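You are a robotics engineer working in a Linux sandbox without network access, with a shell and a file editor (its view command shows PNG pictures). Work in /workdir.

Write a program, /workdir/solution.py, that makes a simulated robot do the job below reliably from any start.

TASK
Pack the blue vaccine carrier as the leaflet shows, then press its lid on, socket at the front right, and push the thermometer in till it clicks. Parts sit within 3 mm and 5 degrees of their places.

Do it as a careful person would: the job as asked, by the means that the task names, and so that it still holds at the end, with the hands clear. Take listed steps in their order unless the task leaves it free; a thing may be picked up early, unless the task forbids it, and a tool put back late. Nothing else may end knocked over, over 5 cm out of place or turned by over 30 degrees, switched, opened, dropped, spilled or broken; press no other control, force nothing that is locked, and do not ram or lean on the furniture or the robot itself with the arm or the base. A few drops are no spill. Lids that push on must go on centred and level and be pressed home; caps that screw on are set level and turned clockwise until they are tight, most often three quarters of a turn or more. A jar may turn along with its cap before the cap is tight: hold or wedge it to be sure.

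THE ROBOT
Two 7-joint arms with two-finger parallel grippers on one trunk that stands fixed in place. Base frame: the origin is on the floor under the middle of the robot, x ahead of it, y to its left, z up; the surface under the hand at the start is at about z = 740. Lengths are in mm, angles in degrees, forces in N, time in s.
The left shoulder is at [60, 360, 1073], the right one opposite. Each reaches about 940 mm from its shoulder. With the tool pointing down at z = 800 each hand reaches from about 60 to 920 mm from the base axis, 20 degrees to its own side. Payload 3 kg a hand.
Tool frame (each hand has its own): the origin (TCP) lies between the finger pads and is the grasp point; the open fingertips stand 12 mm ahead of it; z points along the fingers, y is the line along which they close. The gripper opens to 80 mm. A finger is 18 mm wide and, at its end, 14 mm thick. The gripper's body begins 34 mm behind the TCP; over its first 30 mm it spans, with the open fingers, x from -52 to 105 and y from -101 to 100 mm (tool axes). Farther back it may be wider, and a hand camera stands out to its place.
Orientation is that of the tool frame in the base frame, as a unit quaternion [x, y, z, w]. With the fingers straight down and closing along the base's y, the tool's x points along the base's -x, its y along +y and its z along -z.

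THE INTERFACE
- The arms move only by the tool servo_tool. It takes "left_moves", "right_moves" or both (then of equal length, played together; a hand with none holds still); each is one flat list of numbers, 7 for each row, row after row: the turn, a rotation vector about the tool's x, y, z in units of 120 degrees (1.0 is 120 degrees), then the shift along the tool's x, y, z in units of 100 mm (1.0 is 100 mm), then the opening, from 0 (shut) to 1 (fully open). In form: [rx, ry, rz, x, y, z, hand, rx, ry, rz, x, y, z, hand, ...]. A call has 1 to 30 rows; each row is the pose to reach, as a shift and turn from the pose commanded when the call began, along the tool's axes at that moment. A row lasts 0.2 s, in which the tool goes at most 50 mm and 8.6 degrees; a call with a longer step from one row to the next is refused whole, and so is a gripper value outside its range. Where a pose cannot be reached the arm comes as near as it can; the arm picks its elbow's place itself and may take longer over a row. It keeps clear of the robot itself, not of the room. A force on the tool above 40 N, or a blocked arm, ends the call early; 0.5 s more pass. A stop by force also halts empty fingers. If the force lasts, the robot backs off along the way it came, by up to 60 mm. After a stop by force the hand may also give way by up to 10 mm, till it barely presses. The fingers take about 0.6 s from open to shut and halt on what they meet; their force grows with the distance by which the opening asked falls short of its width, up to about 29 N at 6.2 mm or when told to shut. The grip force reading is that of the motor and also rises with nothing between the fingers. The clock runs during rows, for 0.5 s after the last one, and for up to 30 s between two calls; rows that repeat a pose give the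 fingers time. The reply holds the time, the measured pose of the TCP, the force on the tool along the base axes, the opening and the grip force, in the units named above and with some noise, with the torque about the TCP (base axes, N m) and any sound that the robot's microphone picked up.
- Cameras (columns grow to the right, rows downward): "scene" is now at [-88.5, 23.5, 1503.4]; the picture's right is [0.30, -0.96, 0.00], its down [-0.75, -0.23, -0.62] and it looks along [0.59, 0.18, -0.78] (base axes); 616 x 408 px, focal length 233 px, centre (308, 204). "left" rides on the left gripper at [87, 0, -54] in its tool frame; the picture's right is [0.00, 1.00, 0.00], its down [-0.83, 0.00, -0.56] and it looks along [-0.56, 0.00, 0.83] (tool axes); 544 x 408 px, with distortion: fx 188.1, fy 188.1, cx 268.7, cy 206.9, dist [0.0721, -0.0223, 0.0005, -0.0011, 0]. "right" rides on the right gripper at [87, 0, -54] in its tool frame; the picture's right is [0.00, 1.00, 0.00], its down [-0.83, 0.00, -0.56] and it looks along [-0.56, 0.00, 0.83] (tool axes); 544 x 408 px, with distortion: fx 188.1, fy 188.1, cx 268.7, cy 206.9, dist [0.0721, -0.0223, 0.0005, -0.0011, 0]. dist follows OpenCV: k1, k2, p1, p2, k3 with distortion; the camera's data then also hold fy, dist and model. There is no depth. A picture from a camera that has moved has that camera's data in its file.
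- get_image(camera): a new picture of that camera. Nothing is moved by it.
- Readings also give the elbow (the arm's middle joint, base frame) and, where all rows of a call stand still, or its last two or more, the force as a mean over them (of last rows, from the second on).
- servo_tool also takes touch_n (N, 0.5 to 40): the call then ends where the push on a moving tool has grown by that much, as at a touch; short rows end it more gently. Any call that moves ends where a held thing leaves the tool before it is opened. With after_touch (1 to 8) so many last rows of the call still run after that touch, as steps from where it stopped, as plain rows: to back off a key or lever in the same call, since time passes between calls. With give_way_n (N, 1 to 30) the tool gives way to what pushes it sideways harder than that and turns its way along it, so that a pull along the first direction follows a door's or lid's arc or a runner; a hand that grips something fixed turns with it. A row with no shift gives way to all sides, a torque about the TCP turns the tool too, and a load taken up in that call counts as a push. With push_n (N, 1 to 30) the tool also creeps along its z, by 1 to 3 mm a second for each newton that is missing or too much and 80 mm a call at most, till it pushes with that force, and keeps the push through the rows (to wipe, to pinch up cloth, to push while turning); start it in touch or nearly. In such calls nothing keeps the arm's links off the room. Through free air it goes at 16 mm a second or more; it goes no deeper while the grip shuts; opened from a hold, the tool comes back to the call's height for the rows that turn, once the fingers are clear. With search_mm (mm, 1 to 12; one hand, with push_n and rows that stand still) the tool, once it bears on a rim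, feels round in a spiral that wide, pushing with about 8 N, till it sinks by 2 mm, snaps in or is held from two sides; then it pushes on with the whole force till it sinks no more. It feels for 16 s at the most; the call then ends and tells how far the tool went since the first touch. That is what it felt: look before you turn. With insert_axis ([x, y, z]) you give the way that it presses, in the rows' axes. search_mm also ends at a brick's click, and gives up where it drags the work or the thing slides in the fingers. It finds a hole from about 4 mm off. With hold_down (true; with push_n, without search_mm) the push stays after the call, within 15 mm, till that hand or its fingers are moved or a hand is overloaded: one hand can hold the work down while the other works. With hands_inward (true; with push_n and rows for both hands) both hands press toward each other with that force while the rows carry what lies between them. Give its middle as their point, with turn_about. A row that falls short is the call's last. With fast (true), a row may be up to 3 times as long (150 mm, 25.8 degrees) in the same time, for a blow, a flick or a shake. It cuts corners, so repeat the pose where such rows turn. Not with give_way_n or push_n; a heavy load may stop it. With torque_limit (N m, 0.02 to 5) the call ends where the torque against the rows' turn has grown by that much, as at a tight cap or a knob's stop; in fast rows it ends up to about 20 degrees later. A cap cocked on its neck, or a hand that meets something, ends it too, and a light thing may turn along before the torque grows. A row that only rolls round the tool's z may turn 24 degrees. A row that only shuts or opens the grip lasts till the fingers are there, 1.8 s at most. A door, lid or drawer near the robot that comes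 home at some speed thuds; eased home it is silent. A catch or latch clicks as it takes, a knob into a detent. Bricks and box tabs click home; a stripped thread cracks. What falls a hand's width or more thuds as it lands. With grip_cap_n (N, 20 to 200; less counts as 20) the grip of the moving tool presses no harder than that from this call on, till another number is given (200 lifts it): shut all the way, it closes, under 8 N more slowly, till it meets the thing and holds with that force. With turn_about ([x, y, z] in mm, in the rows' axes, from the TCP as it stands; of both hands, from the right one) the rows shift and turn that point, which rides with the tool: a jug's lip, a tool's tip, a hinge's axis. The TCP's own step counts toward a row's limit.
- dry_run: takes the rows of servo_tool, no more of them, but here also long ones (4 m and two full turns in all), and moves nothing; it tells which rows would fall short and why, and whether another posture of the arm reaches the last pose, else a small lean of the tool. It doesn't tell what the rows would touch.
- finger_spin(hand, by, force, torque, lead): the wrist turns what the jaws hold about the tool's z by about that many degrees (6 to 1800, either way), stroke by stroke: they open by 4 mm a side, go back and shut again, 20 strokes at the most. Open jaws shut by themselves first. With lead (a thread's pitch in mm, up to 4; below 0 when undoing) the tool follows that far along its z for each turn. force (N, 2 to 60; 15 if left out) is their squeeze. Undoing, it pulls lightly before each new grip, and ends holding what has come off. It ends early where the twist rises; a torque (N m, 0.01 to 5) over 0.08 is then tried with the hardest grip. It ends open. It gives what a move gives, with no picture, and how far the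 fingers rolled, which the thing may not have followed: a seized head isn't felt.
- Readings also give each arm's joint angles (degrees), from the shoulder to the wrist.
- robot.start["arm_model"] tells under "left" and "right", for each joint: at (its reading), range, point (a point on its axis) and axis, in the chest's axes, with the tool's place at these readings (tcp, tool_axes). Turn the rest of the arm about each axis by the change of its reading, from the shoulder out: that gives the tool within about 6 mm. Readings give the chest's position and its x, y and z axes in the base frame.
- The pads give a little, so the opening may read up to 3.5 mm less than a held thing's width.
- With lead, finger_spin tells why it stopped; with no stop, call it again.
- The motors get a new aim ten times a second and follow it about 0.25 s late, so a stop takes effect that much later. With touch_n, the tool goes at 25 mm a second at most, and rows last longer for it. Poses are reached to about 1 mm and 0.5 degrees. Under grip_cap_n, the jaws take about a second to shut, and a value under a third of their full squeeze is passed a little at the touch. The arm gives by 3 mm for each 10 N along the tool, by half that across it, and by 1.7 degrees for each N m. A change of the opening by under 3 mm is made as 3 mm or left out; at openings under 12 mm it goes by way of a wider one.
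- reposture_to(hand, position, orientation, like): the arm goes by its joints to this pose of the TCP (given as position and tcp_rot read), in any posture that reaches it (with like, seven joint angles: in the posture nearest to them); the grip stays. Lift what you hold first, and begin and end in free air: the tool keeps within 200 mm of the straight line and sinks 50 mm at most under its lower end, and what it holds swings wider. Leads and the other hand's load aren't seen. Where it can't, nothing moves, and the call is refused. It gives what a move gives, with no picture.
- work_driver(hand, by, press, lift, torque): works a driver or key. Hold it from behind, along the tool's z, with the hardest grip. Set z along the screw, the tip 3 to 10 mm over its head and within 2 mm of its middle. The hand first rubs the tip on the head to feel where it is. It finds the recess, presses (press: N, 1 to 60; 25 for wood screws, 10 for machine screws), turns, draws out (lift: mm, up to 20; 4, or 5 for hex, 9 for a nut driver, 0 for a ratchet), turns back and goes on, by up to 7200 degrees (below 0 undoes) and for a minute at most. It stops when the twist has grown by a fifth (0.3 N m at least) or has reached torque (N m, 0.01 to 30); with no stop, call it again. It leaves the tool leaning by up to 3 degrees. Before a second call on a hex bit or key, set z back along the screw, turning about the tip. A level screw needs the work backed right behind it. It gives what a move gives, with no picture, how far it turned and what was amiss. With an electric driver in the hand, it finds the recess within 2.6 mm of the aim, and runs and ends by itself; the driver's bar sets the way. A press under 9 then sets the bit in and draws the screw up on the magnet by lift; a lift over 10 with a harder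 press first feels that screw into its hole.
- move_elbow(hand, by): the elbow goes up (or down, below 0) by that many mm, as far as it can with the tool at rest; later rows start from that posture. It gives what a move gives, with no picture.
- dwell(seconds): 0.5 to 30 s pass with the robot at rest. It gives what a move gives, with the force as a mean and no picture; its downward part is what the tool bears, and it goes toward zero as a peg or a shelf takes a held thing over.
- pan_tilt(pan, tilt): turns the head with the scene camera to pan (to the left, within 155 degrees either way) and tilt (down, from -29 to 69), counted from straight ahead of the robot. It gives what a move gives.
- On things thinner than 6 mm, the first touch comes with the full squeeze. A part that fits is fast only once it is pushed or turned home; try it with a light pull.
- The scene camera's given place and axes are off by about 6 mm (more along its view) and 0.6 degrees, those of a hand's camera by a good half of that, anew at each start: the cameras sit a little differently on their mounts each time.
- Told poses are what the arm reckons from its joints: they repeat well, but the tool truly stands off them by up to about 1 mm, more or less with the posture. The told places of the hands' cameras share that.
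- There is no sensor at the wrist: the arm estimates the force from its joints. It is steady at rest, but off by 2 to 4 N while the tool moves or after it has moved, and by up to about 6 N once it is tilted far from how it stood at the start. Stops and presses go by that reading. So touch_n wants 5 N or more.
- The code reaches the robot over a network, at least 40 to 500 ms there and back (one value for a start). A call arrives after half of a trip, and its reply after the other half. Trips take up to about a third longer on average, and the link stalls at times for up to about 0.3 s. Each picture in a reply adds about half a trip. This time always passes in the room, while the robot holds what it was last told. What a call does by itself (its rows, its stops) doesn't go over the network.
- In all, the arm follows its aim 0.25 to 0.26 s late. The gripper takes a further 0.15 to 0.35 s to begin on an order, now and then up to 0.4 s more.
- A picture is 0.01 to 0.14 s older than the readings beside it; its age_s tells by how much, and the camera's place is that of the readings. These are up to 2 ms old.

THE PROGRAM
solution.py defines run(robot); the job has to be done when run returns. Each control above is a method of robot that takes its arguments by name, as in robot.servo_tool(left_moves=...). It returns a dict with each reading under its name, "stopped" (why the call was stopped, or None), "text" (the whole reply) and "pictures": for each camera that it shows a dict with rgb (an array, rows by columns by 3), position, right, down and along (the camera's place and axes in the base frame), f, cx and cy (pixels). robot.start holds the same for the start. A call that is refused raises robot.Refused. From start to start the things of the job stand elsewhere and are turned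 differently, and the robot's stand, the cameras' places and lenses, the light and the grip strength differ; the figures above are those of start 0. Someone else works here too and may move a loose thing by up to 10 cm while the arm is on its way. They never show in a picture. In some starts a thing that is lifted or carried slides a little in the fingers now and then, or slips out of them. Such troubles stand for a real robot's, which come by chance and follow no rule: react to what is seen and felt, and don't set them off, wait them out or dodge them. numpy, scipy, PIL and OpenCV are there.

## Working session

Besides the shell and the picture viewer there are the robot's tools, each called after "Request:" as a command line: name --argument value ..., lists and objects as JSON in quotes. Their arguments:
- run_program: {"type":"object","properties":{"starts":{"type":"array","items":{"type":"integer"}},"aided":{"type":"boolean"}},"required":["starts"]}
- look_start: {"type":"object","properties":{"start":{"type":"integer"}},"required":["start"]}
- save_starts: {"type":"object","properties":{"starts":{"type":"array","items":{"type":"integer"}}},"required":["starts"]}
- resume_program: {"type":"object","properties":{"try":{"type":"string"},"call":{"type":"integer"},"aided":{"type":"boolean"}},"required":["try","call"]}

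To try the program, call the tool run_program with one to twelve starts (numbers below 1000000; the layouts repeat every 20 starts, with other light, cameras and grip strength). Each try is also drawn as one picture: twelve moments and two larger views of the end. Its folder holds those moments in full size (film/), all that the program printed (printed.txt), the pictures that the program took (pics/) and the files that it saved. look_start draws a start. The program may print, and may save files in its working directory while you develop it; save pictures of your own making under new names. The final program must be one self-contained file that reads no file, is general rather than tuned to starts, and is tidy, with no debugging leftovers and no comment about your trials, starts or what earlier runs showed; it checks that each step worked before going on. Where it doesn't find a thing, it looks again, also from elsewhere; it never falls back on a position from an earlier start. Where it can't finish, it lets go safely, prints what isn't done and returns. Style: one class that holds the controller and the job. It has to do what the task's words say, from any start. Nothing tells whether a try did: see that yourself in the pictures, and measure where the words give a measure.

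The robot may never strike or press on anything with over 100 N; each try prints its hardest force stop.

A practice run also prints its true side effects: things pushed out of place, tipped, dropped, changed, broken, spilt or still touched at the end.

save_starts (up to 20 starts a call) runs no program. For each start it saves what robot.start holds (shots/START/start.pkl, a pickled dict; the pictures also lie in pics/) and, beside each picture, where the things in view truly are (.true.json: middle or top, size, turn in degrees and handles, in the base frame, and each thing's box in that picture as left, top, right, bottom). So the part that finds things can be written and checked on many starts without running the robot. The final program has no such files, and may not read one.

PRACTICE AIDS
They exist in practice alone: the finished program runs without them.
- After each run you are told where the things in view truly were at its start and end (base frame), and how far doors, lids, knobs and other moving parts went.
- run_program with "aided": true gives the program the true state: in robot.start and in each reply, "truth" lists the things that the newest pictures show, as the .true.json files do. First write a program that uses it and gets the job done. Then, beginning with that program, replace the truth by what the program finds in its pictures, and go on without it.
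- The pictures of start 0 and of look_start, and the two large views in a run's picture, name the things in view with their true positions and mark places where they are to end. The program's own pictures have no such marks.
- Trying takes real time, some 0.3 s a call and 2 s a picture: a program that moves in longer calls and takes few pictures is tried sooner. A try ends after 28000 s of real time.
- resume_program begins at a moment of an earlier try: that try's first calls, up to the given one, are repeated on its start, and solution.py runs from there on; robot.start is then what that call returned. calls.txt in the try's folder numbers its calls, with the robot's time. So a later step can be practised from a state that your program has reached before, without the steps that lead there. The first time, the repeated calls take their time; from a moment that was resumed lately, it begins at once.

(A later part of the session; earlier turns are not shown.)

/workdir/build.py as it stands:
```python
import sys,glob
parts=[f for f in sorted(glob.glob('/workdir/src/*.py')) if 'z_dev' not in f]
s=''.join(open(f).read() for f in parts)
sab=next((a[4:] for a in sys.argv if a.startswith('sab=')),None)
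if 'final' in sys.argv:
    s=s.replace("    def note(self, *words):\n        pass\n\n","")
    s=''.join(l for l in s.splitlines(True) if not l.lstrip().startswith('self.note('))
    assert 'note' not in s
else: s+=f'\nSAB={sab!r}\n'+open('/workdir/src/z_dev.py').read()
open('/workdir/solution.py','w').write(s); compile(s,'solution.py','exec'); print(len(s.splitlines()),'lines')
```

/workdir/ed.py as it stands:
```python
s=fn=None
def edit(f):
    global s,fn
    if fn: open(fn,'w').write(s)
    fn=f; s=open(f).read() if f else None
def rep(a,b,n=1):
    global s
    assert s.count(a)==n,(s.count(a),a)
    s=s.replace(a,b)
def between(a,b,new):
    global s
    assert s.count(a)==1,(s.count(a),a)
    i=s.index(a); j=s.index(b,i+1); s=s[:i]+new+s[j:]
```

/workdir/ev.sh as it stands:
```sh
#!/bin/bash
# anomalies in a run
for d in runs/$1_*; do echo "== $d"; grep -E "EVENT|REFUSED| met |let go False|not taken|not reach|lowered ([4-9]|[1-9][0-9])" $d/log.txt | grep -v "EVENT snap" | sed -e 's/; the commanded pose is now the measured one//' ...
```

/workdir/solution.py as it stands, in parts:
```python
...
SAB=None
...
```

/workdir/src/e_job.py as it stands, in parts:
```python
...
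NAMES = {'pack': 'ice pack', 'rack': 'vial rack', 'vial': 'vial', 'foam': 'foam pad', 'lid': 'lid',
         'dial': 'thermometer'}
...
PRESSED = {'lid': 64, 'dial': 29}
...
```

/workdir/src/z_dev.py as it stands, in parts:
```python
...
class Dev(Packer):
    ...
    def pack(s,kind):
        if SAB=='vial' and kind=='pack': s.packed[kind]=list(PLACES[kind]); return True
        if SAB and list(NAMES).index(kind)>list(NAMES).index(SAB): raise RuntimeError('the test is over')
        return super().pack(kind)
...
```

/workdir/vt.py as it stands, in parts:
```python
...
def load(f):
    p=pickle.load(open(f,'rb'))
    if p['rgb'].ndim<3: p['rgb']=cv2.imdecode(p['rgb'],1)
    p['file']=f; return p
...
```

Request:
run_program --starts '[28,29,30,31,32,33,34,36,37,39]' --aided true

```text
start 28: the program ran to its end; ended at 529 s after 310 calls; force stops 0; side effects: none; picture: runs/019_start28/film.png
truly, at the start (base frame, mm): insulated carrier middle [461.0, 48.0, 808.0], turned -85.0 degrees; ice pack middle [337.0, 425.0, 787.0], turned -89.0 degrees; ice pack middle [339.0, 285.0, 787.0], turned -89.0 degrees; ice pack middle [433.0, 238.0, 787.0], turned 1.0 degrees; ice pack middle [561.0, 240.0, 787.0], turned 1.0 degrees; vial rack middle [367.0, -150.0, 785.0], turned -94.0 degrees; vaccine vial middle [480.0, -353.0, 771.0], turned 59.0 degrees; vaccine vial middle [380.0, -328.0, 771.0], turned 24.0 degrees; vaccine vial middle [426.0, -310.0, 771.0], turned 166.0 degrees; vaccine vial middle [388.0, -234.0, 771.0], turned 63.0 degrees; foam pad middle [521.0, -197.0, 760.0], turned -94.0 degrees; carrier lid middle [505.0, 388.0, 776.0], turned -89.0 degrees; dial thermometer middle [532.0, -354.0, 760.0], turned -94.0 degrees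; vaccine carrier leaflet middle [832.0, 19.0, 873.0], turned -82.0 degrees; vial tray middle [455.0, -242.0, 750.0], turned -94.0 degrees; ice pack tray middle [460.0, 352.0, 746.0], turned -89.0 degrees
truly, at the end (base frame, mm): insulated carrier middle [461.0, 48.0, 808.0], turned -85.0 degrees; carrier lid middle [461.0, 48.0, 897.0], turned -85.0 degrees; dial thermometer middle [406.0, -16.0, 915.0], turned -91.0 degrees; ice pack tray middle [460.0, 352.0, 746.0], turned -89.0 degrees
The carrier is packed and shut, and the thermometer is in its socket.
clock 529.1 pictures 70 cpu 18

start 29: the program ran to its end; ended at 677 s after 316 calls; force stops 0; side effects: none; picture: runs/019_start29/film.png
truly, at the start (base frame, mm): insulated carrier middle [607.0, 218.0, 808.0], turned -89.0 degrees; ice pack middle [486.0, 591.0, 787.0], turned -86.0 degrees; ice pack middle [485.0, 440.0, 787.0], turned 107.0 degrees; ice pack middle [593.0, 411.0, 787.0], turned 4.0 degrees; ice pack middle [721.0, 420.0, 787.0], turned 4.0 degrees; vial rack middle [550.0, -7.0, 785.0], turned -96.0 degrees; vaccine vial middle [638.0, -160.0, 771.0], turned 24.0 degrees; vaccine vial middle [574.0, -167.0, 771.0], turned -102.0 degrees; vaccine vial middle [569.0, -100.0, 771.0], turned -22.0 degrees; vaccine vial middle [513.0, -127.0, 771.0], turned -129.0 degrees; foam pad middle [703.0, -58.0, 760.0], turned -96.0 degrees; carrier lid middle [655.0, 564.0, 776.0], turned -86.0 degrees; dial thermometer middle [683.0, -196.0, 758.0], turned -94.0 degrees; vial tray middle [636.0, -101.0, 750.0], turned -96.0 degrees; ice pack tray middle [613.0, 525.0, 746.0], turned -86.0 degrees
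truly, at the end (base frame, mm): insulated carrier middle [607.0, 218.0, 808.0], turned -89.0 degrees; carrier lid middle [607.0, 218.0, 897.0], turned -89.0 degrees; dial thermometer middle [549.0, 157.0, 915.0], turned -101.0 degrees; ice pack tray middle [613.0, 525.0, 746.0], turned -86.0 degrees
The carrier is packed and shut, and the thermometer is in its socket.
clock 676.4 pictures 71 cpu 17

start 30: the program ran to its end; ended at 713 s after 368 calls; force stops 0; side effects: none; picture: runs/019_start30/film.png
truly, at the start (base frame, mm): insulated carrier middle [601.0, 161.0, 808.0], turned -90.0 degrees; ice pack middle [449.0, 510.0, 787.0], turned -88.0 degrees; ice pack middle [455.0, 370.0, 787.0], turned -88.0 degrees; ice pack middle [551.0, 326.0, 787.0], turned 2.0 degrees; ice pack middle [679.0, 331.0, 787.0], turned 2.0 degrees; vial rack middle [457.0, -54.0, 785.0], turned -84.0 degrees; vaccine vial middle [451.0, -256.0, 771.0], turned -149.0 degrees; vaccine vial middle [554.0, -227.0, 771.0], turned -89.0 degrees; vaccine vial middle [597.0, -219.0, 771.0], turned -4.0 degrees; vaccine vial middle [455.0, -163.0, 771.0], turned 123.0 degrees; foam pad middle [625.0, -108.0, 760.0], turned 8.0 degrees; carrier lid middle [618.0, 478.0, 776.0], turned -88.0 degrees; dial thermometer middle [656.0, -224.0, 760.0], turned -84.0 degrees; ice pack tray middle [574.0, 440.0, 746.0], turned -88.0 degrees; vial tray middle [561.0, -129.0, 750.0], turned -84.0 degrees
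truly, at the end (base frame, mm): insulated carrier middle [601.0, 161.0, 808.0], turned -90.0 degrees; carrier lid middle [601.0, 161.0, 897.0], turned -90.0 degrees; dial thermometer middle [541.0, 101.0, 915.0], turned -83.0 degrees; ice pack tray middle [574.0, 440.0, 746.0], turned -88.0 degrees
The carrier is packed and shut, and the thermometer is in its socket.
clock 712.6 pictures 83 cpu 21

start 31: the program ran to its end; ended at 662 s after 315 calls; force stops 0; side effects: none; picture: runs/019_start31/film.png
truly, at the start (base frame, mm): insulated carrier middle [484.0, 139.0, 808.0], turned -90.0 degrees; ice pack middle [328.0, 569.0, 787.0], turned 81.0 degrees; ice pack middle [281.0, 434.0, 787.0], turned -105.0 degrees; ice pack middle [359.0, 363.0, 787.0], turned -15.0 degrees; ice pack middle [482.0, 330.0, 787.0], turned -15.0 degrees; vial rack middle [313.0, -55.0, 785.0], turned -90.0 degrees; vaccine vial middle [349.0, -155.0, 771.0], turned -81.0 degrees; vaccine vial middle [408.0, -198.0, 771.0], turned -3.0 degrees; vaccine vial middle [550.0, -237.0, 771.0], turned 77.0 degrees; vaccine vial middle [266.0, -133.0, 771.0], turned 29.0 degrees; foam pad middle [470.0, -90.0, 760.0], turned -90.0 degrees; carrier lid middle [468.0, 488.0, 776.0], turned -105.0 degrees; dial thermometer middle [502.0, -212.0, 758.0], turned -90.0 degrees; vaccine carrier leaflet middle [783.0, 182.0, 873.0], turned -100.0 degrees; vial tray middle [408.0, -140.0, 750.0], turned -90.0 degrees; ice pack tray middle [415.0, 465.0, 746.0], turned -105.0 degrees
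truly, at the end (base frame, mm): insulated carrier middle [484.0, 139.0, 808.0], turned -90.0 degrees; carrier lid middle [484.0, 139.0, 897.0], turned -90.0 degrees; dial thermometer middle [425.0, 79.0, 915.0], turned -93.0 degrees; ice pack tray middle [415.0, 465.0, 746.0], turned -105.0 degrees
The carrier is packed and shut, and the thermometer is in its socket.
clock 662.0 pictures 74 cpu 18

start 32: the program ran to its end; ended at 541 s after 299 calls; force stops 0; side effects: none; picture: runs/019_start32/film.png
truly, at the start (base frame, mm): insulated carrier middle [591.0, 60.0, 808.0], turned -90.0 degrees; ice pack middle [376.0, 422.0, 787.0], turned -81.0 degrees; ice pack middle [398.0, 284.0, 787.0], turned -81.0 degrees; ice pack middle [499.0, 252.0, 787.0], turned 9.0 degrees; ice pack middle [625.0, 272.0, 787.0], turned 9.0 degrees; vial rack middle [400.0, -157.0, 785.0], turned 97.0 degrees; vaccine vial middle [400.0, -249.0, 771.0], turned -179.0 degrees; vaccine vial middle [430.0, -335.0, 771.0], turned -7.0 degrees; vaccine vial middle [537.0, -341.0, 771.0], turned 68.0 degrees; vaccine vial middle [486.0, -314.0, 771.0], turned -99.0 degrees; foam pad middle [568.0, -191.0, 760.0], turned -90.0 degrees; carrier lid middle [547.0, 411.0, 776.0], turned -81.0 degrees; dial thermometer middle [590.0, -346.0, 760.0], turned -90.0 degrees; vial tray middle [506.0, -241.0, 750.0], turned -90.0 degrees
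truly, at the end (base frame, mm): insulated carrier middle [591.0, 60.0, 808.0], turned -90.0 degrees; carrier lid middle [591.0, 60.0, 897.0], turned -90.0 degrees; dial thermometer middle [532.0, 0.0, 915.0], turned -99.0 degrees; ice pack tray middle [508.0, 368.0, 746.0], turned -81.0 degrees
The carrier is packed and shut, and the thermometer is in its socket.
clock 540.7 pictures 71 cpu 17

start 33: the program ran to its end; ended at 572 s after 320 calls; force stops 0; side effects: none; picture: runs/019_start33/film.png
truly, at the start (base frame, mm): insulated carrier middle [466.0, 134.0, 808.0], turned -93.0 degrees; ice pack middle [350.0, 516.0, 787.0], turned -92.0 degrees; ice pack middle [346.0, 376.0, 787.0], turned -92.0 degrees; ice pack middle [438.0, 325.0, 787.0], turned -2.0 degrees; ice pack middle [566.0, 321.0, 787.0], turned -2.0 degrees; vial rack middle [369.0, -101.0, 785.0], turned -94.0 degrees; vaccine vial middle [325.0, -267.0, 771.0], turned 126.0 degrees; vaccine vial middle [372.0, -220.0, 771.0], turned -78.0 degrees; vaccine vial middle [313.0, -212.0, 771.0], turned -55.0 degrees; vaccine vial middle [472.0, -285.0, 771.0], turned -46.0 degrees; foam pad middle [523.0, -147.0, 760.0], turned -94.0 degrees; carrier lid middle [516.0, 472.0, 776.0], turned -92.0 degrees; dial thermometer middle [534.0, -304.0, 760.0], turned -94.0 degrees; vial tray middle [457.0, -193.0, 750.0], turned -94.0 degrees; ice pack tray middle [470.0, 437.0, 746.0], turned -92.0 degrees; vaccine carrier leaflet middle [880.0, 36.0, 873.0], turned -96.0 degrees
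truly, at the end (base frame, mm): insulated carrier middle [466.0, 134.0, 808.0], turned -93.0 degrees; carrier lid middle [466.0, 134.0, 897.0], turned -93.0 degrees; dial thermometer middle [402.0, 77.0, 915.0], turned -98.0 degrees; ice pack tray middle [470.0, 437.0, 746.0], turned -92.0 degrees
The carrier is packed and shut, and the thermometer is in its socket.
clock 572.4 pictures 72 cpu 17

start 34: the program ran to its end; ended at 667 s after 309 calls; force stops 0; side effects: none; picture: runs/019_start34/film.png
truly, at the start (base frame, mm): insulated carrier middle [518.0, 127.0, 808.0], turned -109.0 degrees; ice pack middle [329.0, 514.0, 787.0], turned -91.0 degrees; ice pack middle [326.0, 375.0, 787.0], turned -91.0 degrees; ice pack middle [420.0, 325.0, 787.0], turned -1.0 degrees; ice pack middle [548.0, 323.0, 787.0], turned -1.0 degrees; vial rack middle [415.0, -142.0, 785.0], turned 11.0 degrees; vaccine vial middle [457.0, -238.0, 771.0], turned -84.0 degrees; vaccine vial middle [493.0, -275.0, 771.0], turned 41.0 degrees; vaccine vial middle [370.0, -235.0, 771.0], turned -75.0 degrees; vaccine vial middle [370.0, -305.0, 771.0], turned 52.0 degrees; foam pad middle [561.0, -152.0, 760.0], turned -84.0 degrees; carrier lid middle [495.0, 473.0, 776.0], turned -91.0 degrees; dial thermometer middle [600.0, -303.0, 760.0], turned -84.0 degrees; vaccine carrier leaflet middle [858.0, 136.0, 873.0], turned -76.0 degrees; vial tray middle [504.0, -208.0, 750.0], turned -84.0 degrees
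truly, at the end (base frame, mm): insulated carrier middle [518.0, 127.0, 808.0], turned -109.0 degrees; carrier lid middle [518.0, 127.0, 897.0], turned -109.0 degrees; dial thermometer middle [442.0, 90.0, 915.0], turned -86.0 degrees; ice pack tray middle [450.0, 437.0, 746.0], turned -91.0 degrees
The carrier is packed and shut, and the thermometer is in its socket.
clock 667.2 pictures 72 cpu 18

start 36: the program ran to its end; ended at 609 s after 332 calls; force stops 0; side effects: none; picture: runs/019_start36/film.png
truly, at the start (base frame, mm): insulated carrier middle [599.0, 215.0, 808.0], turned -89.0 degrees; ice pack middle [419.0, 569.0, 787.0], turned -90.0 degrees; ice pack middle [420.0, 429.0, 787.0], turned -90.0 degrees; ice pack middle [514.0, 382.0, 787.0], turned 0.0 degrees; ice pack middle [642.0, 382.0, 787.0], turned 0.0 degrees; vial rack middle [477.0, -19.0, 785.0], turned -84.0 degrees; vaccine vial middle [525.0, -175.0, 771.0], turned 177.0 degrees; vaccine vial middle [573.0, -219.0, 771.0], turned 12.0 degrees; vaccine vial middle [496.0, -95.0, 771.0], turned -138.0 degrees; vaccine vial middle [617.0, -209.0, 771.0], turned 70.0 degrees; foam pad middle [636.0, -37.0, 760.0], turned -84.0 degrees; carrier lid middle [586.0, 531.0, 776.0], turned -90.0 degrees; dial thermometer middle [676.0, -188.0, 760.0], turned -84.0 degrees; vial tray middle [580.0, -93.0, 750.0], turned -84.0 degrees; ice pack tray middle [541.0, 495.0, 746.0], turned -90.0 degrees
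truly, at the end (base frame, mm): insulated carrier middle [599.0, 215.0, 808.0], turned -89.0 degrees; carrier lid middle [599.0, 215.0, 897.0], turned -89.0 degrees; dial thermometer middle [541.0, 154.0, 915.0], turned -78.0 degrees; ice pack tray middle [541.0, 495.0, 746.0], turned -90.0 degrees
The carrier is packed and shut, and the thermometer is in its socket.
clock 608.5 pictures 75 cpu 17

start 37: the program ran to its end; ended at 615 s after 308 calls; force stops 0; side effects: none; picture: runs/019_start37/film.png
truly, at the start (base frame, mm): insulated carrier middle [509.0, 249.0, 808.0], turned -85.0 degrees; ice pack middle [403.0, 668.0, 787.0], turned 71.0 degrees; ice pack middle [384.0, 509.0, 787.0], turned -99.0 degrees; ice pack middle [470.0, 448.0, 787.0], turned -9.0 degrees; ice pack middle [596.0, 429.0, 787.0], turned -9.0 degrees; vial rack middle [410.0, 13.0, 785.0], turned -95.0 degrees; vaccine vial middle [528.0, -108.0, 771.0], turned 162.0 degrees; vaccine vial middle [532.0, -170.0, 771.0], turned -21.0 degrees; vaccine vial middle [398.0, -84.0, 771.0], turned -46.0 degrees; vaccine vial middle [441.0, -88.0, 771.0], turned -177.0 degrees; foam pad middle [572.0, 4.0, 760.0], turned -86.0 degrees; carrier lid middle [564.0, 584.0, 776.0], turned -99.0 degrees; dial thermometer middle [606.0, -149.0, 760.0], turned -86.0 degrees; vial tray middle [514.0, -51.0, 750.0], turned -86.0 degrees; ice pack tray middle [514.0, 555.0, 746.0], turned -99.0 degrees
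truly, at the end (base frame, mm): insulated carrier middle [509.0, 249.0, 808.0], turned -85.0 degrees; carrier lid middle [509.0, 249.0, 897.0], turned -85.0 degrees; dial thermometer middle [454.0, 184.0, 915.0], turned -78.0 degrees; ice pack tray middle [514.0, 555.0, 746.0], turned -99.0 degrees
The carrier is packed and shut, and the thermometer is in its socket.
clock 614.6 pictures 71 cpu 17

start 39: the program ran to its end; ended at 554 s after 300 calls; force stops 0; side effects: none; picture: runs/019_start39/film.png
truly, at the start (base frame, mm): insulated carrier middle [462.0, 168.0, 808.0], turned -98.0 degrees; ice pack middle [279.0, 553.0, 787.0], turned -95.0 degrees; ice pack middle [267.0, 414.0, 787.0], turned -95.0 degrees; ice pack middle [357.0, 358.0, 787.0], turned -5.0 degrees; ice pack middle [484.0, 348.0, 787.0], turned -5.0 degrees; vial rack middle [313.0, -55.0, 785.0], turned -90.0 degrees; vaccine vial middle [438.0, -238.0, 771.0], turned 13.0 degrees; vaccine vial middle [338.0, -179.0, 771.0], turned -83.0 degrees; vaccine vial middle [380.0, -249.0, 771.0], turned -109.0 degrees; vaccine vial middle [330.0, -245.0, 771.0], turned -147.0 degrees; foam pad middle [470.0, -90.0, 760.0], turned -90.0 degrees; carrier lid middle [442.0, 501.0, 776.0], turned -95.0 degrees; dial thermometer middle [493.0, -245.0, 760.0], turned -90.0 degrees; vaccine carrier leaflet middle [806.0, 75.0, 873.0], turned -73.0 degrees; ice pack tray middle [394.0, 469.0, 746.0], turned -95.0 degrees
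truly, at the end (base frame, mm): insulated carrier middle [463.0, 168.0, 808.0], turned -98.0 degrees; carrier lid middle [463.0, 168.0, 897.0], turned -98.0 degrees; dial thermometer middle [395.0, 118.0, 915.0], turned -83.0 degrees; ice pack tray middle [394.0, 469.0, 746.0], turned -95.0 degrees
The carrier is packed and shut, and the thermometer is in its socket.
clock 554.1 pictures 73 cpu 18
```

```bash
cd /workdir && cp -r src src_019; cat > verify.py <<'E'
import sys,glob,pickle,numpy as np
def wrap(a,p): return (a+p/2)%p-p/2
for d in sorted(glob.glob(f'runs/{sys.argv[1]}_*')):
    last={}
    for f in sorted(glob.glob(d+'/p*.pkl')):
        t=pickle.load(open(f,'rb'))['truth']; c=[x for x in t if x['name']=='insulated carrier']
        if not c: continue
        c=c[0]; a=np.radians(c['yaw']+90); R=np.array([[np.cos(a),np.sin(a)],[-np.sin(a),np.cos(a)]])
        for x in t:
            p=R@(np.array(x['centre'][:2])-c['centre'][:2])
            if np.abs(p).max()>80: continue
            n=x['name']; pl={'ice pack':[(65,0),(-65,0),(0,65),(0,-65)],'vial rack':[(0,0)],'foam pad':[(0,0)],'vaccine vial':[(i,j) for i in (-26,26) for j in (-26,26)]}.get(n)
            if pl:
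                k=int(np.argmin([np.linalg.norm(p-q) for q in pl])); last[n,k]=(np.linalg.norm(p-pl[k]),x['centre'][2],x['tilt'],0 if 'vaccine vial'==n else abs(wrap(x['yaw']-c['yaw'],90)))
    out=[]
    for n in ('ice pack','vial rack','vaccine vial','foam pad'):
        v=np.array([v for (m,k),v in last.items() if m==n])
        out.append(f"{n.split()[1]} x{len(v)} "+(f"d{v[:,0].max():.1f} z{v[:,1].min():.0f}-{v[:,1].max():.0f} t{v[:,2].max():.0f} y{v[:,3].max():.0f}" if len(v) else ''))
    print(d[5:],' | '.join(out))
E
python3 verify.py 019; python3 verify.py 014; ./ev.sh 019
```

```text
019_start28 pack x4 d1.8 z803-803 t0 y1 | rack x1 d1.0 z801-801 t0 y0 | vial x4 d1.6 z792-792 t0 y0 | pad x1 d0.0 z864-864 t0 y1
019_start29 pack x4 d1.3 z803-803 t0 y0 | rack x1 d1.4 z801-801 t0 y0 | vial x4 d1.6 z792-792 t0 y0 | pad x1 d1.4 z864-864 t0 y0
019_start30 pack x4 d1.0 z803-803 t0 y0 | rack x1 d0.0 z801-801 t0 y0 | vial x4 d0.0 z792-792 t0 y0 | pad x1 d0.0 z864-864 t0 y1
019_start31 pack x4 d1.0 z803-803 t0 y0 | rack x1 d1.0 z801-801 t0 y0 | vial x4 d1.4 z792-792 t0 y0 | pad x1 d0.0 z864-864 t0 y2
019_start32 pack x4 d1.4 z803-803 t0 y0 | rack x1 d1.4 z801-801 t0 y0 | vial x4 d1.4 z792-792 t0 y0 | pad x1 d0.0 z864-864 t0 y1
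019_start33 pack x4 d1.2 z803-803 t0 y0 | rack x1 d0.0 z801-801 t0 y0 | vial x4 d1.4 z792-792 t0 y0 | pad x1 d0.0 z864-864 t0 y1
019_start34 pack x4 d1.3 z803-803 t0 y1 | rack x1 d1.0 z801-801 t0 y0 | vial x4 d1.5 z792-792 t0 y0 | pad x1 d0.0 z864-864 t0 y2
019_start36 pack x4 d1.3 z803-803 t0 y0 | rack x1 d0.0 z801-801 t0 y1 | vial x4 d1.6 z792-792 t0 y0 | pad x1 d1.4 z864-864 t0 y0
019_start37 pack x4 d1.7 z803-803 t0 y1 | rack x1 d1.0 z801-801 t0 y0 | vial x4 d1.0 z792-792 t0 y0 | pad x1 d0.0 z864-864 t0 y0
019_start39 pack x4 d2.0 z803-803 t0 y0 | rack x1 d0.0 z801-801 t0 y0 | vial x4 d0.6 z792-792 t0 y0 | pad x1 d1.4 z864-864 t0 y1
014_start20 pack x4 d1.7 z803-803 t0 y1 | rack x1 d1.0 z801-801 t0 y0 | vial x4 d1.4 z792-792 t0 y0 | pad x1 d0.0 z864-864 t0 y1
014_start21 pack x4 d1.3 z803-803 t0 y0 | rack x1 d1.0 z801-801 t0 y0 | vial x4 d1.4 z792-792 t0 y0 | pad x1 d0.0 z864-864 t0 y1
014_start22 pack x4 d2.9 z803-803 t0 y0 | rack x1 d1.0 z801-801 t0 y0 | vial x4 d1.5 z792-792 t0 y0 | pad x1 d1.0 z864-864 t0 y1
014_start23 pack x4 d1.2 z803-803 t0 y0 | rack x1 d1.0 z801-801 t0 y1 | vial x4 d1.4 z792-792 t0 y0 | pad x1 d0.0 z864-864 t0 y1
014_start24 pack x4 d2.2 z803-803 t0 y0 | rack x1 d0.0 z801-801 t0 y0 | vial x4 d1.0 z792-792 t0 y0 | pad x1 d1.4 z864-864 t0 y1
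014_start25 pack x4 d1.0 z803-803 t0 y1 | rack x1 d1.0 z801-801 t0 y1 | vial x4 d1.5 z792-792 t0 y0 | pad x1 d0.0 z864-864 t0 y2
014_start26 pack x4 d1.0 z803-803 t0 y0 | rack x1 d1.4 z801-801 t0 y0 | vial x4 d1.6 z792-792 t0 y0 | pad x1 d1.4 z864-864 t0 y0
014_start27 pack x4 d1.4 z803-803 t0 y0 | rack x1 d1.0 z801-801 t0 y0 | vial x4 d1.4 z792-792 t0 y0 | pad x1 d0.0 z864-864 t0 y1
014_start35 pack x4 d1.2 z803-803 t0 y0 | rack x1 d1.0 z801-801 t0 y0 | vial x4 d1.3 z792-792 t0 y0 | pad x1 d0.0 z864-864 t0 y1
014_start38 pack x4 d1.5 z803-803 t0 y1 | rack x1 d1.0 z801-801 t0 y0 | vial x4 d1.4 z792-792 t0 y0 | pad x1 d0.0 z864-864 t0 y1
== runs/019_start28
[396] p55 not reachable right pick [ 521.3 -197.6  772.9] [ 0.  0. -1.]
[396] p55 not reachable right pick [ 521.6 -197.5  772.9] [-0.1 -0.  -1. ]
[396] p55 not reachable right pick [ 520.8 -197.6  772.9] [ 0.1  0.  -1. ]
== runs/019_start29
[451] p51 not reachable left pick [ 638.3 -159.4  801.7] [ 0.  0. -1.]
== runs/019_start30
   [79] EVENT None row 7 (left hand): the held thing left the tool [455.1, 369.6, 875.9]
[79] p15 let go False row 7 (left hand): the held thing left the tool; 
   [558] EVENT None row 14 (right hand): the held thing left the tool [623.8, -107.3, 898.4]
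[558] p66 let go False row 14 (right hand): the held thing left the tool
   [560] EVENT thud  [623.8, -107.4, 898.3]
== runs/019_start31
== runs/019_start32
== runs/019_start33
[157] p24 lowered 5.18 row 13 (left hand): the force on the tool changed
== runs/019_start34
== runs/019_start36
[369] p50 not reachable left pick [495.6 -94.8 802. ] [ 0.  0. -1.]
[369] p50 not reachable left pick [ 573.4 -218.3  802. ] [ 0.  0. -1.]
[369] p50 not reachable left pick [ 525.4 -174.   802. ] [ 0.  0. -1.]
== runs/019_start37
== runs/019_start39
```

```bash
cd /workdir && grep -B14 -A14 "lowered 5.18" runs/019_start33/log.txt | cut -c1-150; grep -A12 "not reachable" runs/019_start28/log.txt | cut -c1-150|head -20; for d in runs/019_*; do grep -E "touched|pressed" $d/log.txt | cut -d' ' -f3,4 | tr '\n' ' '; echo; done
```

```text
[128] p21 follow carrier 0.82 [-0.1 -0.   0. ]
[128] p21 check pack 0.51 err[-0.5  0.7 -0.4] yaw -0.0 tilt 0/0 [ 1.  -0.3  0. ] [ 0.  -0.   0.3]
[128] p21 check pack 0.01 err[-70.2 -62.   -0.4] yaw 89.5 tilt 0/0 [0.5 0.4 0. ] [ 0.  -0.  -0.2]
[128] p21 check pack 0.01 err[-69.1 -59.9  -0.6] yaw 89.6 tilt 0/0 [-1.6  0.2 -0.2] [ 0.   0.  -0.1]
[128] p21 plan pack left 0.91 0.5 True [437.8 324.8 743.8]
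[131] p22 above pack 0.73 err[-0.2  0.1 -0.1] yaw 0.2 tilt 0/0
[135] p23 close pack 0.52 err[-0.3  0.1  0. ] yaw 0.1 tilt 0/0 [0.5 0.6 0.2]
[136] p23 gripped 19.5
[144] p24 held pack 0.44 err[-0.5 -0.6 -0.4] yaw -0.2 tilt 1/0 [-0.  -0.2  0. ] [0.1 0.2 0.2]
[144] p24 follow carrier 0.78 [-0.1  0.4 -0.1]
[150] p24 settle [-1.5 -0.2 -0. ]
[151] p24 settle [-0.8  0.1 -0. ]
[152] p24 settle [ 0.4 -0.1 -0. ]
[153] p24 settle [ 0.4 -0.1 -0. ]
[157] p24 lowered 5.18 stopped in row 13 (left hand): the force on the tool changed
[162] p25 held pack 0.55 err[-1.5  0.8  0.6] yaw -0.3 tilt 1/0 [ 1.  -1.4  3.9] [ 0.7 -0.1 -0.9]
[162] p25 follow carrier 0.8 [-0.1 -0.  -0.1]
[163] p26 held pack 0.52 err[-1.   1.   1.2] yaw -0.4 tilt 1/1 [-0.2 -0.1  0. ] [ 0.1 -0.3  0.1]
[163] p26 follow carrier 0.8 [0.1 0.  0.1]
[169] p26 settle [-0.3  0.1 -0. ]
[172] p26 lowered 1.6 None
[172] p26 let go True None
[178] p27 follow carrier 0.83 [-0.  -0.1 -0. ]
[178] p27 check pack 0.01 err[-62.8  68.7  -0.5] yaw 89.7 tilt 0/0 [-0.2  0.9 -0. ] [0.  0.  0.1]
[178] p27 check pack 0.5 err[-0.7  0.8 -0.7] yaw -0.3 tilt 0/0 [-0.1  0.9 -0.2] [0.1 0.  0. ]
[178] p27 plan pack left 2.36 5.27 True [345.4 376.  744.7]
[183] p28 above pack 0.67 err[-0.8 -0.2  0.5] yaw -0.4 tilt 0/0
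[187] p29 close pack 0.55 err[-0.4 -0.2  0. ] yaw 0.0 tilt 0/0 [ 0.1  0.1 -0. ]
[188] p29 gripped 19.5
[396] p55 not reachable right pick [ 521.3 -197.6  772.9] [ 0.  0. -1.]
[396] p55 not reachable right pick [ 521.6 -197.5  772.9] [-0.1 -0.  -1. ]
[396] p55 not reachable right pick [ 520.8 -197.6  772.9] [ 0.1  0.  -1. ]
[396] p55 plan foam right 0.91 0 True [ 521.3 -197.6  744.9]
[402] p56 above foam 0.75 err[-0.1 -0.9  0.2] yaw -0.5 tilt 0/0
[405] p57 close foam 0.73 err[-0.  -0.6  0. ] yaw -0.6 tilt 0/0 [-0.4  0.7 -0.4]
[408] p57 gripped 18.9
[415] p58 held foam 0.42 err[-0.1 -0.2  0.5] yaw -0.4 tilt 0/0 [-0.2 -0.  -0. ] [-0.  0.  0.]
[415] p58 follow carrier 0.85 [-0.7 -0.1  0. ]
[419] p58 settle [-0.1  0.2 -0. ]
[422] p58 lowered 0.11 None
[422] p58 let go True None
[427] p59 follow carrier 0.77 [ 0.3  0.4 -0. ]
[427] p59 check foam 0.73 err[ 0.3  0.3 -0.5] yaw -0.6 tilt 0/0 [ 0.2  0.3 -0.5] [ 0.2 -0.1 -0.2]
[437] p59 plan lid left 0.78 0 True [504.5 387.1 744.4]
touched 1.99 pressed -1.21 touched 8.91 pressed -4.19 
touched 1.97 pressed 0.47 touched 9.82 pressed -4.08 
touched 1.87 pressed 0.07 touched 9.12 pressed -0.98 
touched 2.4 pressed 0.5 touched 8.04 pressed -4.16 
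touched 1.66 pressed 0.56 touched 10.72 pressed -3.78 
touched 2.1 pressed 0.5 touched 9.05 pressed -0.65 
touched 2.46 pressed 1.06 touched 11.85 pressed 0.45 
touched 1.74 pressed 0.54 touched 4.33 pressed -3.67 
touched 2.8 pressed 1.1 touched 9.67 pressed -3.53 
touched 2.14 pressed 0.84 touched 7.22 pressed -3.98 
```

View /workdir/runs/019_start30/film.png

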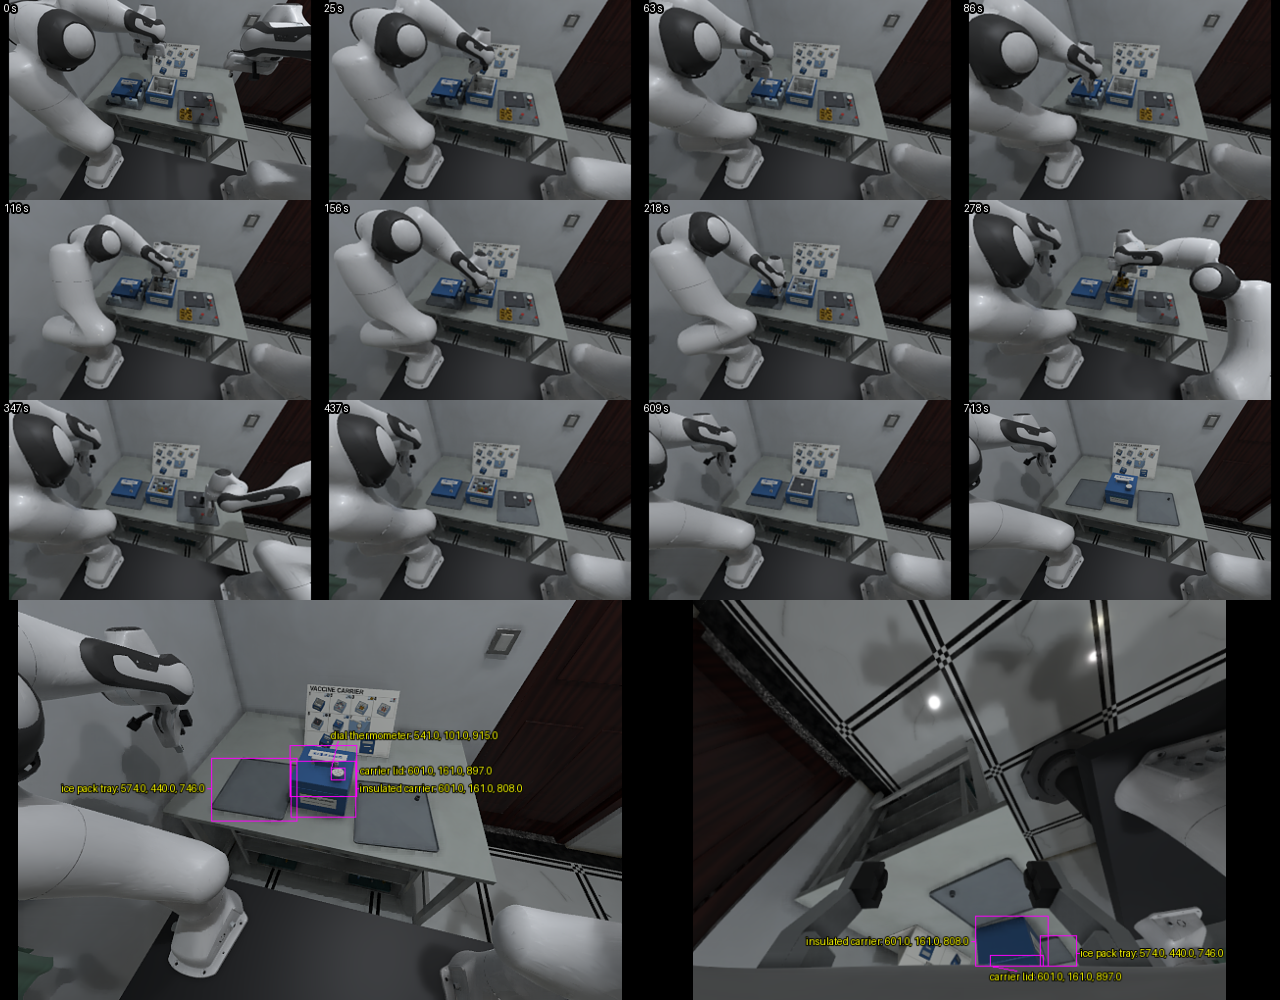

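```bash
cd /workdir && python3 - <<'E'
from ed import *
edit('src/z_dev.py')
rep("""        if SAB and list(NAMES)""","""        if SAB=='pop':
            if kind not in PRESSED: return True
            ok=super().pack(kind); s.sounds+='pop'*(kind=='dial'); return ok
        if SAB and list(NAMES)""")
edit(None)
E
python3 build.py sab=pop
```

```text
1314 lines
```

Request:
run_program --starts '[43,59]' --aided true

```text
start 43: the program ran to its end; ended at 230 s after 119 calls; force stops 0; side effects: none; picture: runs/020_start43/film.png
truly, at the start (base frame, mm): insulated carrier middle [691.0, 187.0, 808.0], turned -87.0 degrees; ice pack middle [498.0, 590.0, 787.0], turned -92.0 degrees; ice pack middle [493.0, 450.0, 787.0], turned -92.0 degrees; ice pack middle [585.0, 399.0, 787.0], turned -2.0 degrees; ice pack middle [713.0, 394.0, 787.0], turned -2.0 degrees; vial rack middle [513.0, -5.0, 785.0], turned -90.0 degrees; vaccine vial middle [745.0, -174.0, 771.0], turned 180.0 degrees; vaccine vial middle [597.0, -181.0, 771.0], turned -86.0 degrees; vaccine vial middle [473.0, -75.0, 771.0], turned 2.0 degrees; vaccine vial middle [477.0, -216.0, 771.0], turned 110.0 degrees; foam pad middle [670.0, -40.0, 760.0], turned -90.0 degrees; carrier lid middle [663.0, 545.0, 776.0], turned -92.0 degrees; dial thermometer middle [693.0, -195.0, 760.0], turned -90.0 degrees; ice pack tray middle [617.0, 510.0, 746.0], turned -92.0 degrees; vial tray middle [608.0, -90.0, 750.0], turned -90.0 degrees
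truly, at the end (base frame, mm): insulated carrier middle [691.0, 187.0, 808.0], turned -87.0 degrees; ice pack middle [498.0, 590.0, 787.0], turned -92.0 degrees; ice pack middle [493.0, 450.0, 787.0], turned -92.0 degrees; ice pack middle [585.0, 399.0, 787.0], turned -2.0 degrees; ice pack middle [713.0, 394.0, 787.0], turned -2.0 degrees; vial rack middle [513.0, -5.0, 785.0], turned -90.0 degrees; vaccine vial middle [745.0, -174.0, 771.0], turned 180.0 degrees; vaccine vial middle [597.0, -181.0, 771.0], turned -86.0 degrees; vaccine vial middle [473.0, -75.0, 771.0], turned 2.0 degrees; vaccine vial middle [477.0, -216.0, 771.0], turned 110.0 degrees; foam pad middle [670.0, -40.0, 760.0], turned -90.0 degrees; carrier lid middle [691.0, 187.0, 897.0], turned -87.0 degrees; dial thermometer middle [634.0, 124.0, 915.0], turned -87.0 degrees; ice pack tray middle [617.0, 510.0, 746.0], turned -92.0 degrees
Stopped, as the lid or the thermometer does not stay latched. Not in place: 4 x ice pack, 1 x vial rack, 4 x vial, 1 x foam pad.
clock 229.9 pictures 27 cpu 10

start 59: the program ran to its end; ended at 225 s after 115 calls; force stops 0; side effects: none; picture: runs/020_start59/film.png
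truly, at the start (base frame, mm): insulated carrier middle [463.0, 168.0, 808.0], turned -98.0 degrees; ice pack middle [279.0, 553.0, 787.0], turned -95.0 degrees; ice pack middle [267.0, 414.0, 787.0], turned -95.0 degrees; ice pack middle [357.0, 358.0, 787.0], turned -5.0 degrees; ice pack middle [485.0, 348.0, 787.0], turned -5.0 degrees; vial rack middle [313.0, -55.0, 785.0], turned -90.0 degrees; vaccine vial middle [438.0, -238.0, 771.0], turned 13.0 degrees; vaccine vial middle [338.0, -179.0, 771.0], turned -83.0 degrees; vaccine vial middle [380.0, -249.0, 771.0], turned -109.0 degrees; vaccine vial middle [330.0, -245.0, 771.0], turned -147.0 degrees; foam pad middle [470.0, -90.0, 760.0], turned -90.0 degrees; carrier lid middle [442.0, 501.0, 776.0], turned -95.0 degrees; dial thermometer middle [493.0, -245.0, 760.0], turned -90.0 degrees; vaccine carrier leaflet middle [806.0, 75.0, 873.0], turned -73.0 degrees; vial tray middle [408.0, -140.0, 750.0], turned -90.0 degrees; ice pack tray middle [394.0, 468.0, 746.0], turned -95.0 degrees
truly, at the end (base frame, mm): insulated carrier middle [462.0, 168.0, 808.0], turned -98.0 degrees; ice pack middle [279.0, 553.0, 787.0], turned -95.0 degrees; ice pack middle [267.0, 414.0, 787.0], turned -95.0 degrees; ice pack middle [357.0, 358.0, 787.0], turned -5.0 degrees; ice pack middle [485.0, 348.0, 787.0], turned -5.0 degrees; vial rack middle [313.0, -55.0, 785.0], turned -90.0 degrees; vaccine vial middle [438.0, -238.0, 771.0], turned 13.0 degrees; vaccine vial middle [338.0, -179.0, 771.0], turned -83.0 degrees; vaccine vial middle [380.0, -249.0, 771.0], turned -109.0 degrees; vaccine vial middle [330.0, -245.0, 771.0], turned -147.0 degrees; foam pad middle [470.0, -90.0, 760.0], turned -90.0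 degrees; carrier lid middle [462.0, 168.0, 897.0], turned -98.0 degrees; dial thermometer middle [395.0, 117.0, 915.0], turned -82.0 degrees; ice pack tray middle [394.0, 468.0, 746.0], turned -95.0 degrees
Stopped, as the lid or the thermometer does not stay latched. Not in place: 4 x ice pack, 1 x vial rack, 4 x vial, 1 x foam pad.
clock 225.3 pictures 27 cpu 10
```

```bash
cd /workdir && python3 build.py; grep -hE "secured|EVENT|touched|pressed|not " runs/020_*/log.txt | cut -c1-140
```

```text
1314 lines
[113] p19 touched 1.83 stopped in row 9 (left hand): the force on the tool changed  None
   [116] EVENT snap  [691.0, 186.5, 919.7]
[116] p19 pressed 0.33 None snap [-11.4, 2.7, 28.1]
[168] p26 touched 12.16 stopped in row 6 (right hand): the force on the tool changed None
   [173] EVENT snap stopped in row 15 (right hand): it sank and bears again, or is held from two sides; the commanded pose is now the measur
[173] p26 pressed -3.44 stopped in row 15 (right hand): it sank and bears again, or  snap [-1.1, 1.3, 1.6]
[194] p27 secured lid 0.32 snapsnappop
[204] p27 secured dial 0.73 snapsnappop
[213] p27 secured lid 0.72 snapsnappop
[222] p27 secured dial 0.73 snapsnappop
[108] p20 touched 1.69 stopped in row 8 (left hand): the force on the tool changed  None
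   [111] EVENT snap  [462.8, 168.2, 920.0]
[111] p20 pressed 0.19 None snap [-9.7, 4.9, 26.5]
[157] p26 touched 4.36 stopped in row 9 (right hand): the force on the tool changed None
   [160] EVENT snap  [395.3, 117.7, 925.5]
[160] p26 pressed -1.24 None snap [-4.6, -7.1, 30.2]
[191] p27 secured lid 0.6 snapsnappop
[200] p27 secured dial 0.89 snapsnappop
[209] p27 secured lid 0.6 snapsnappop
[218] p27 secured dial 0.69 snapsnappop
```

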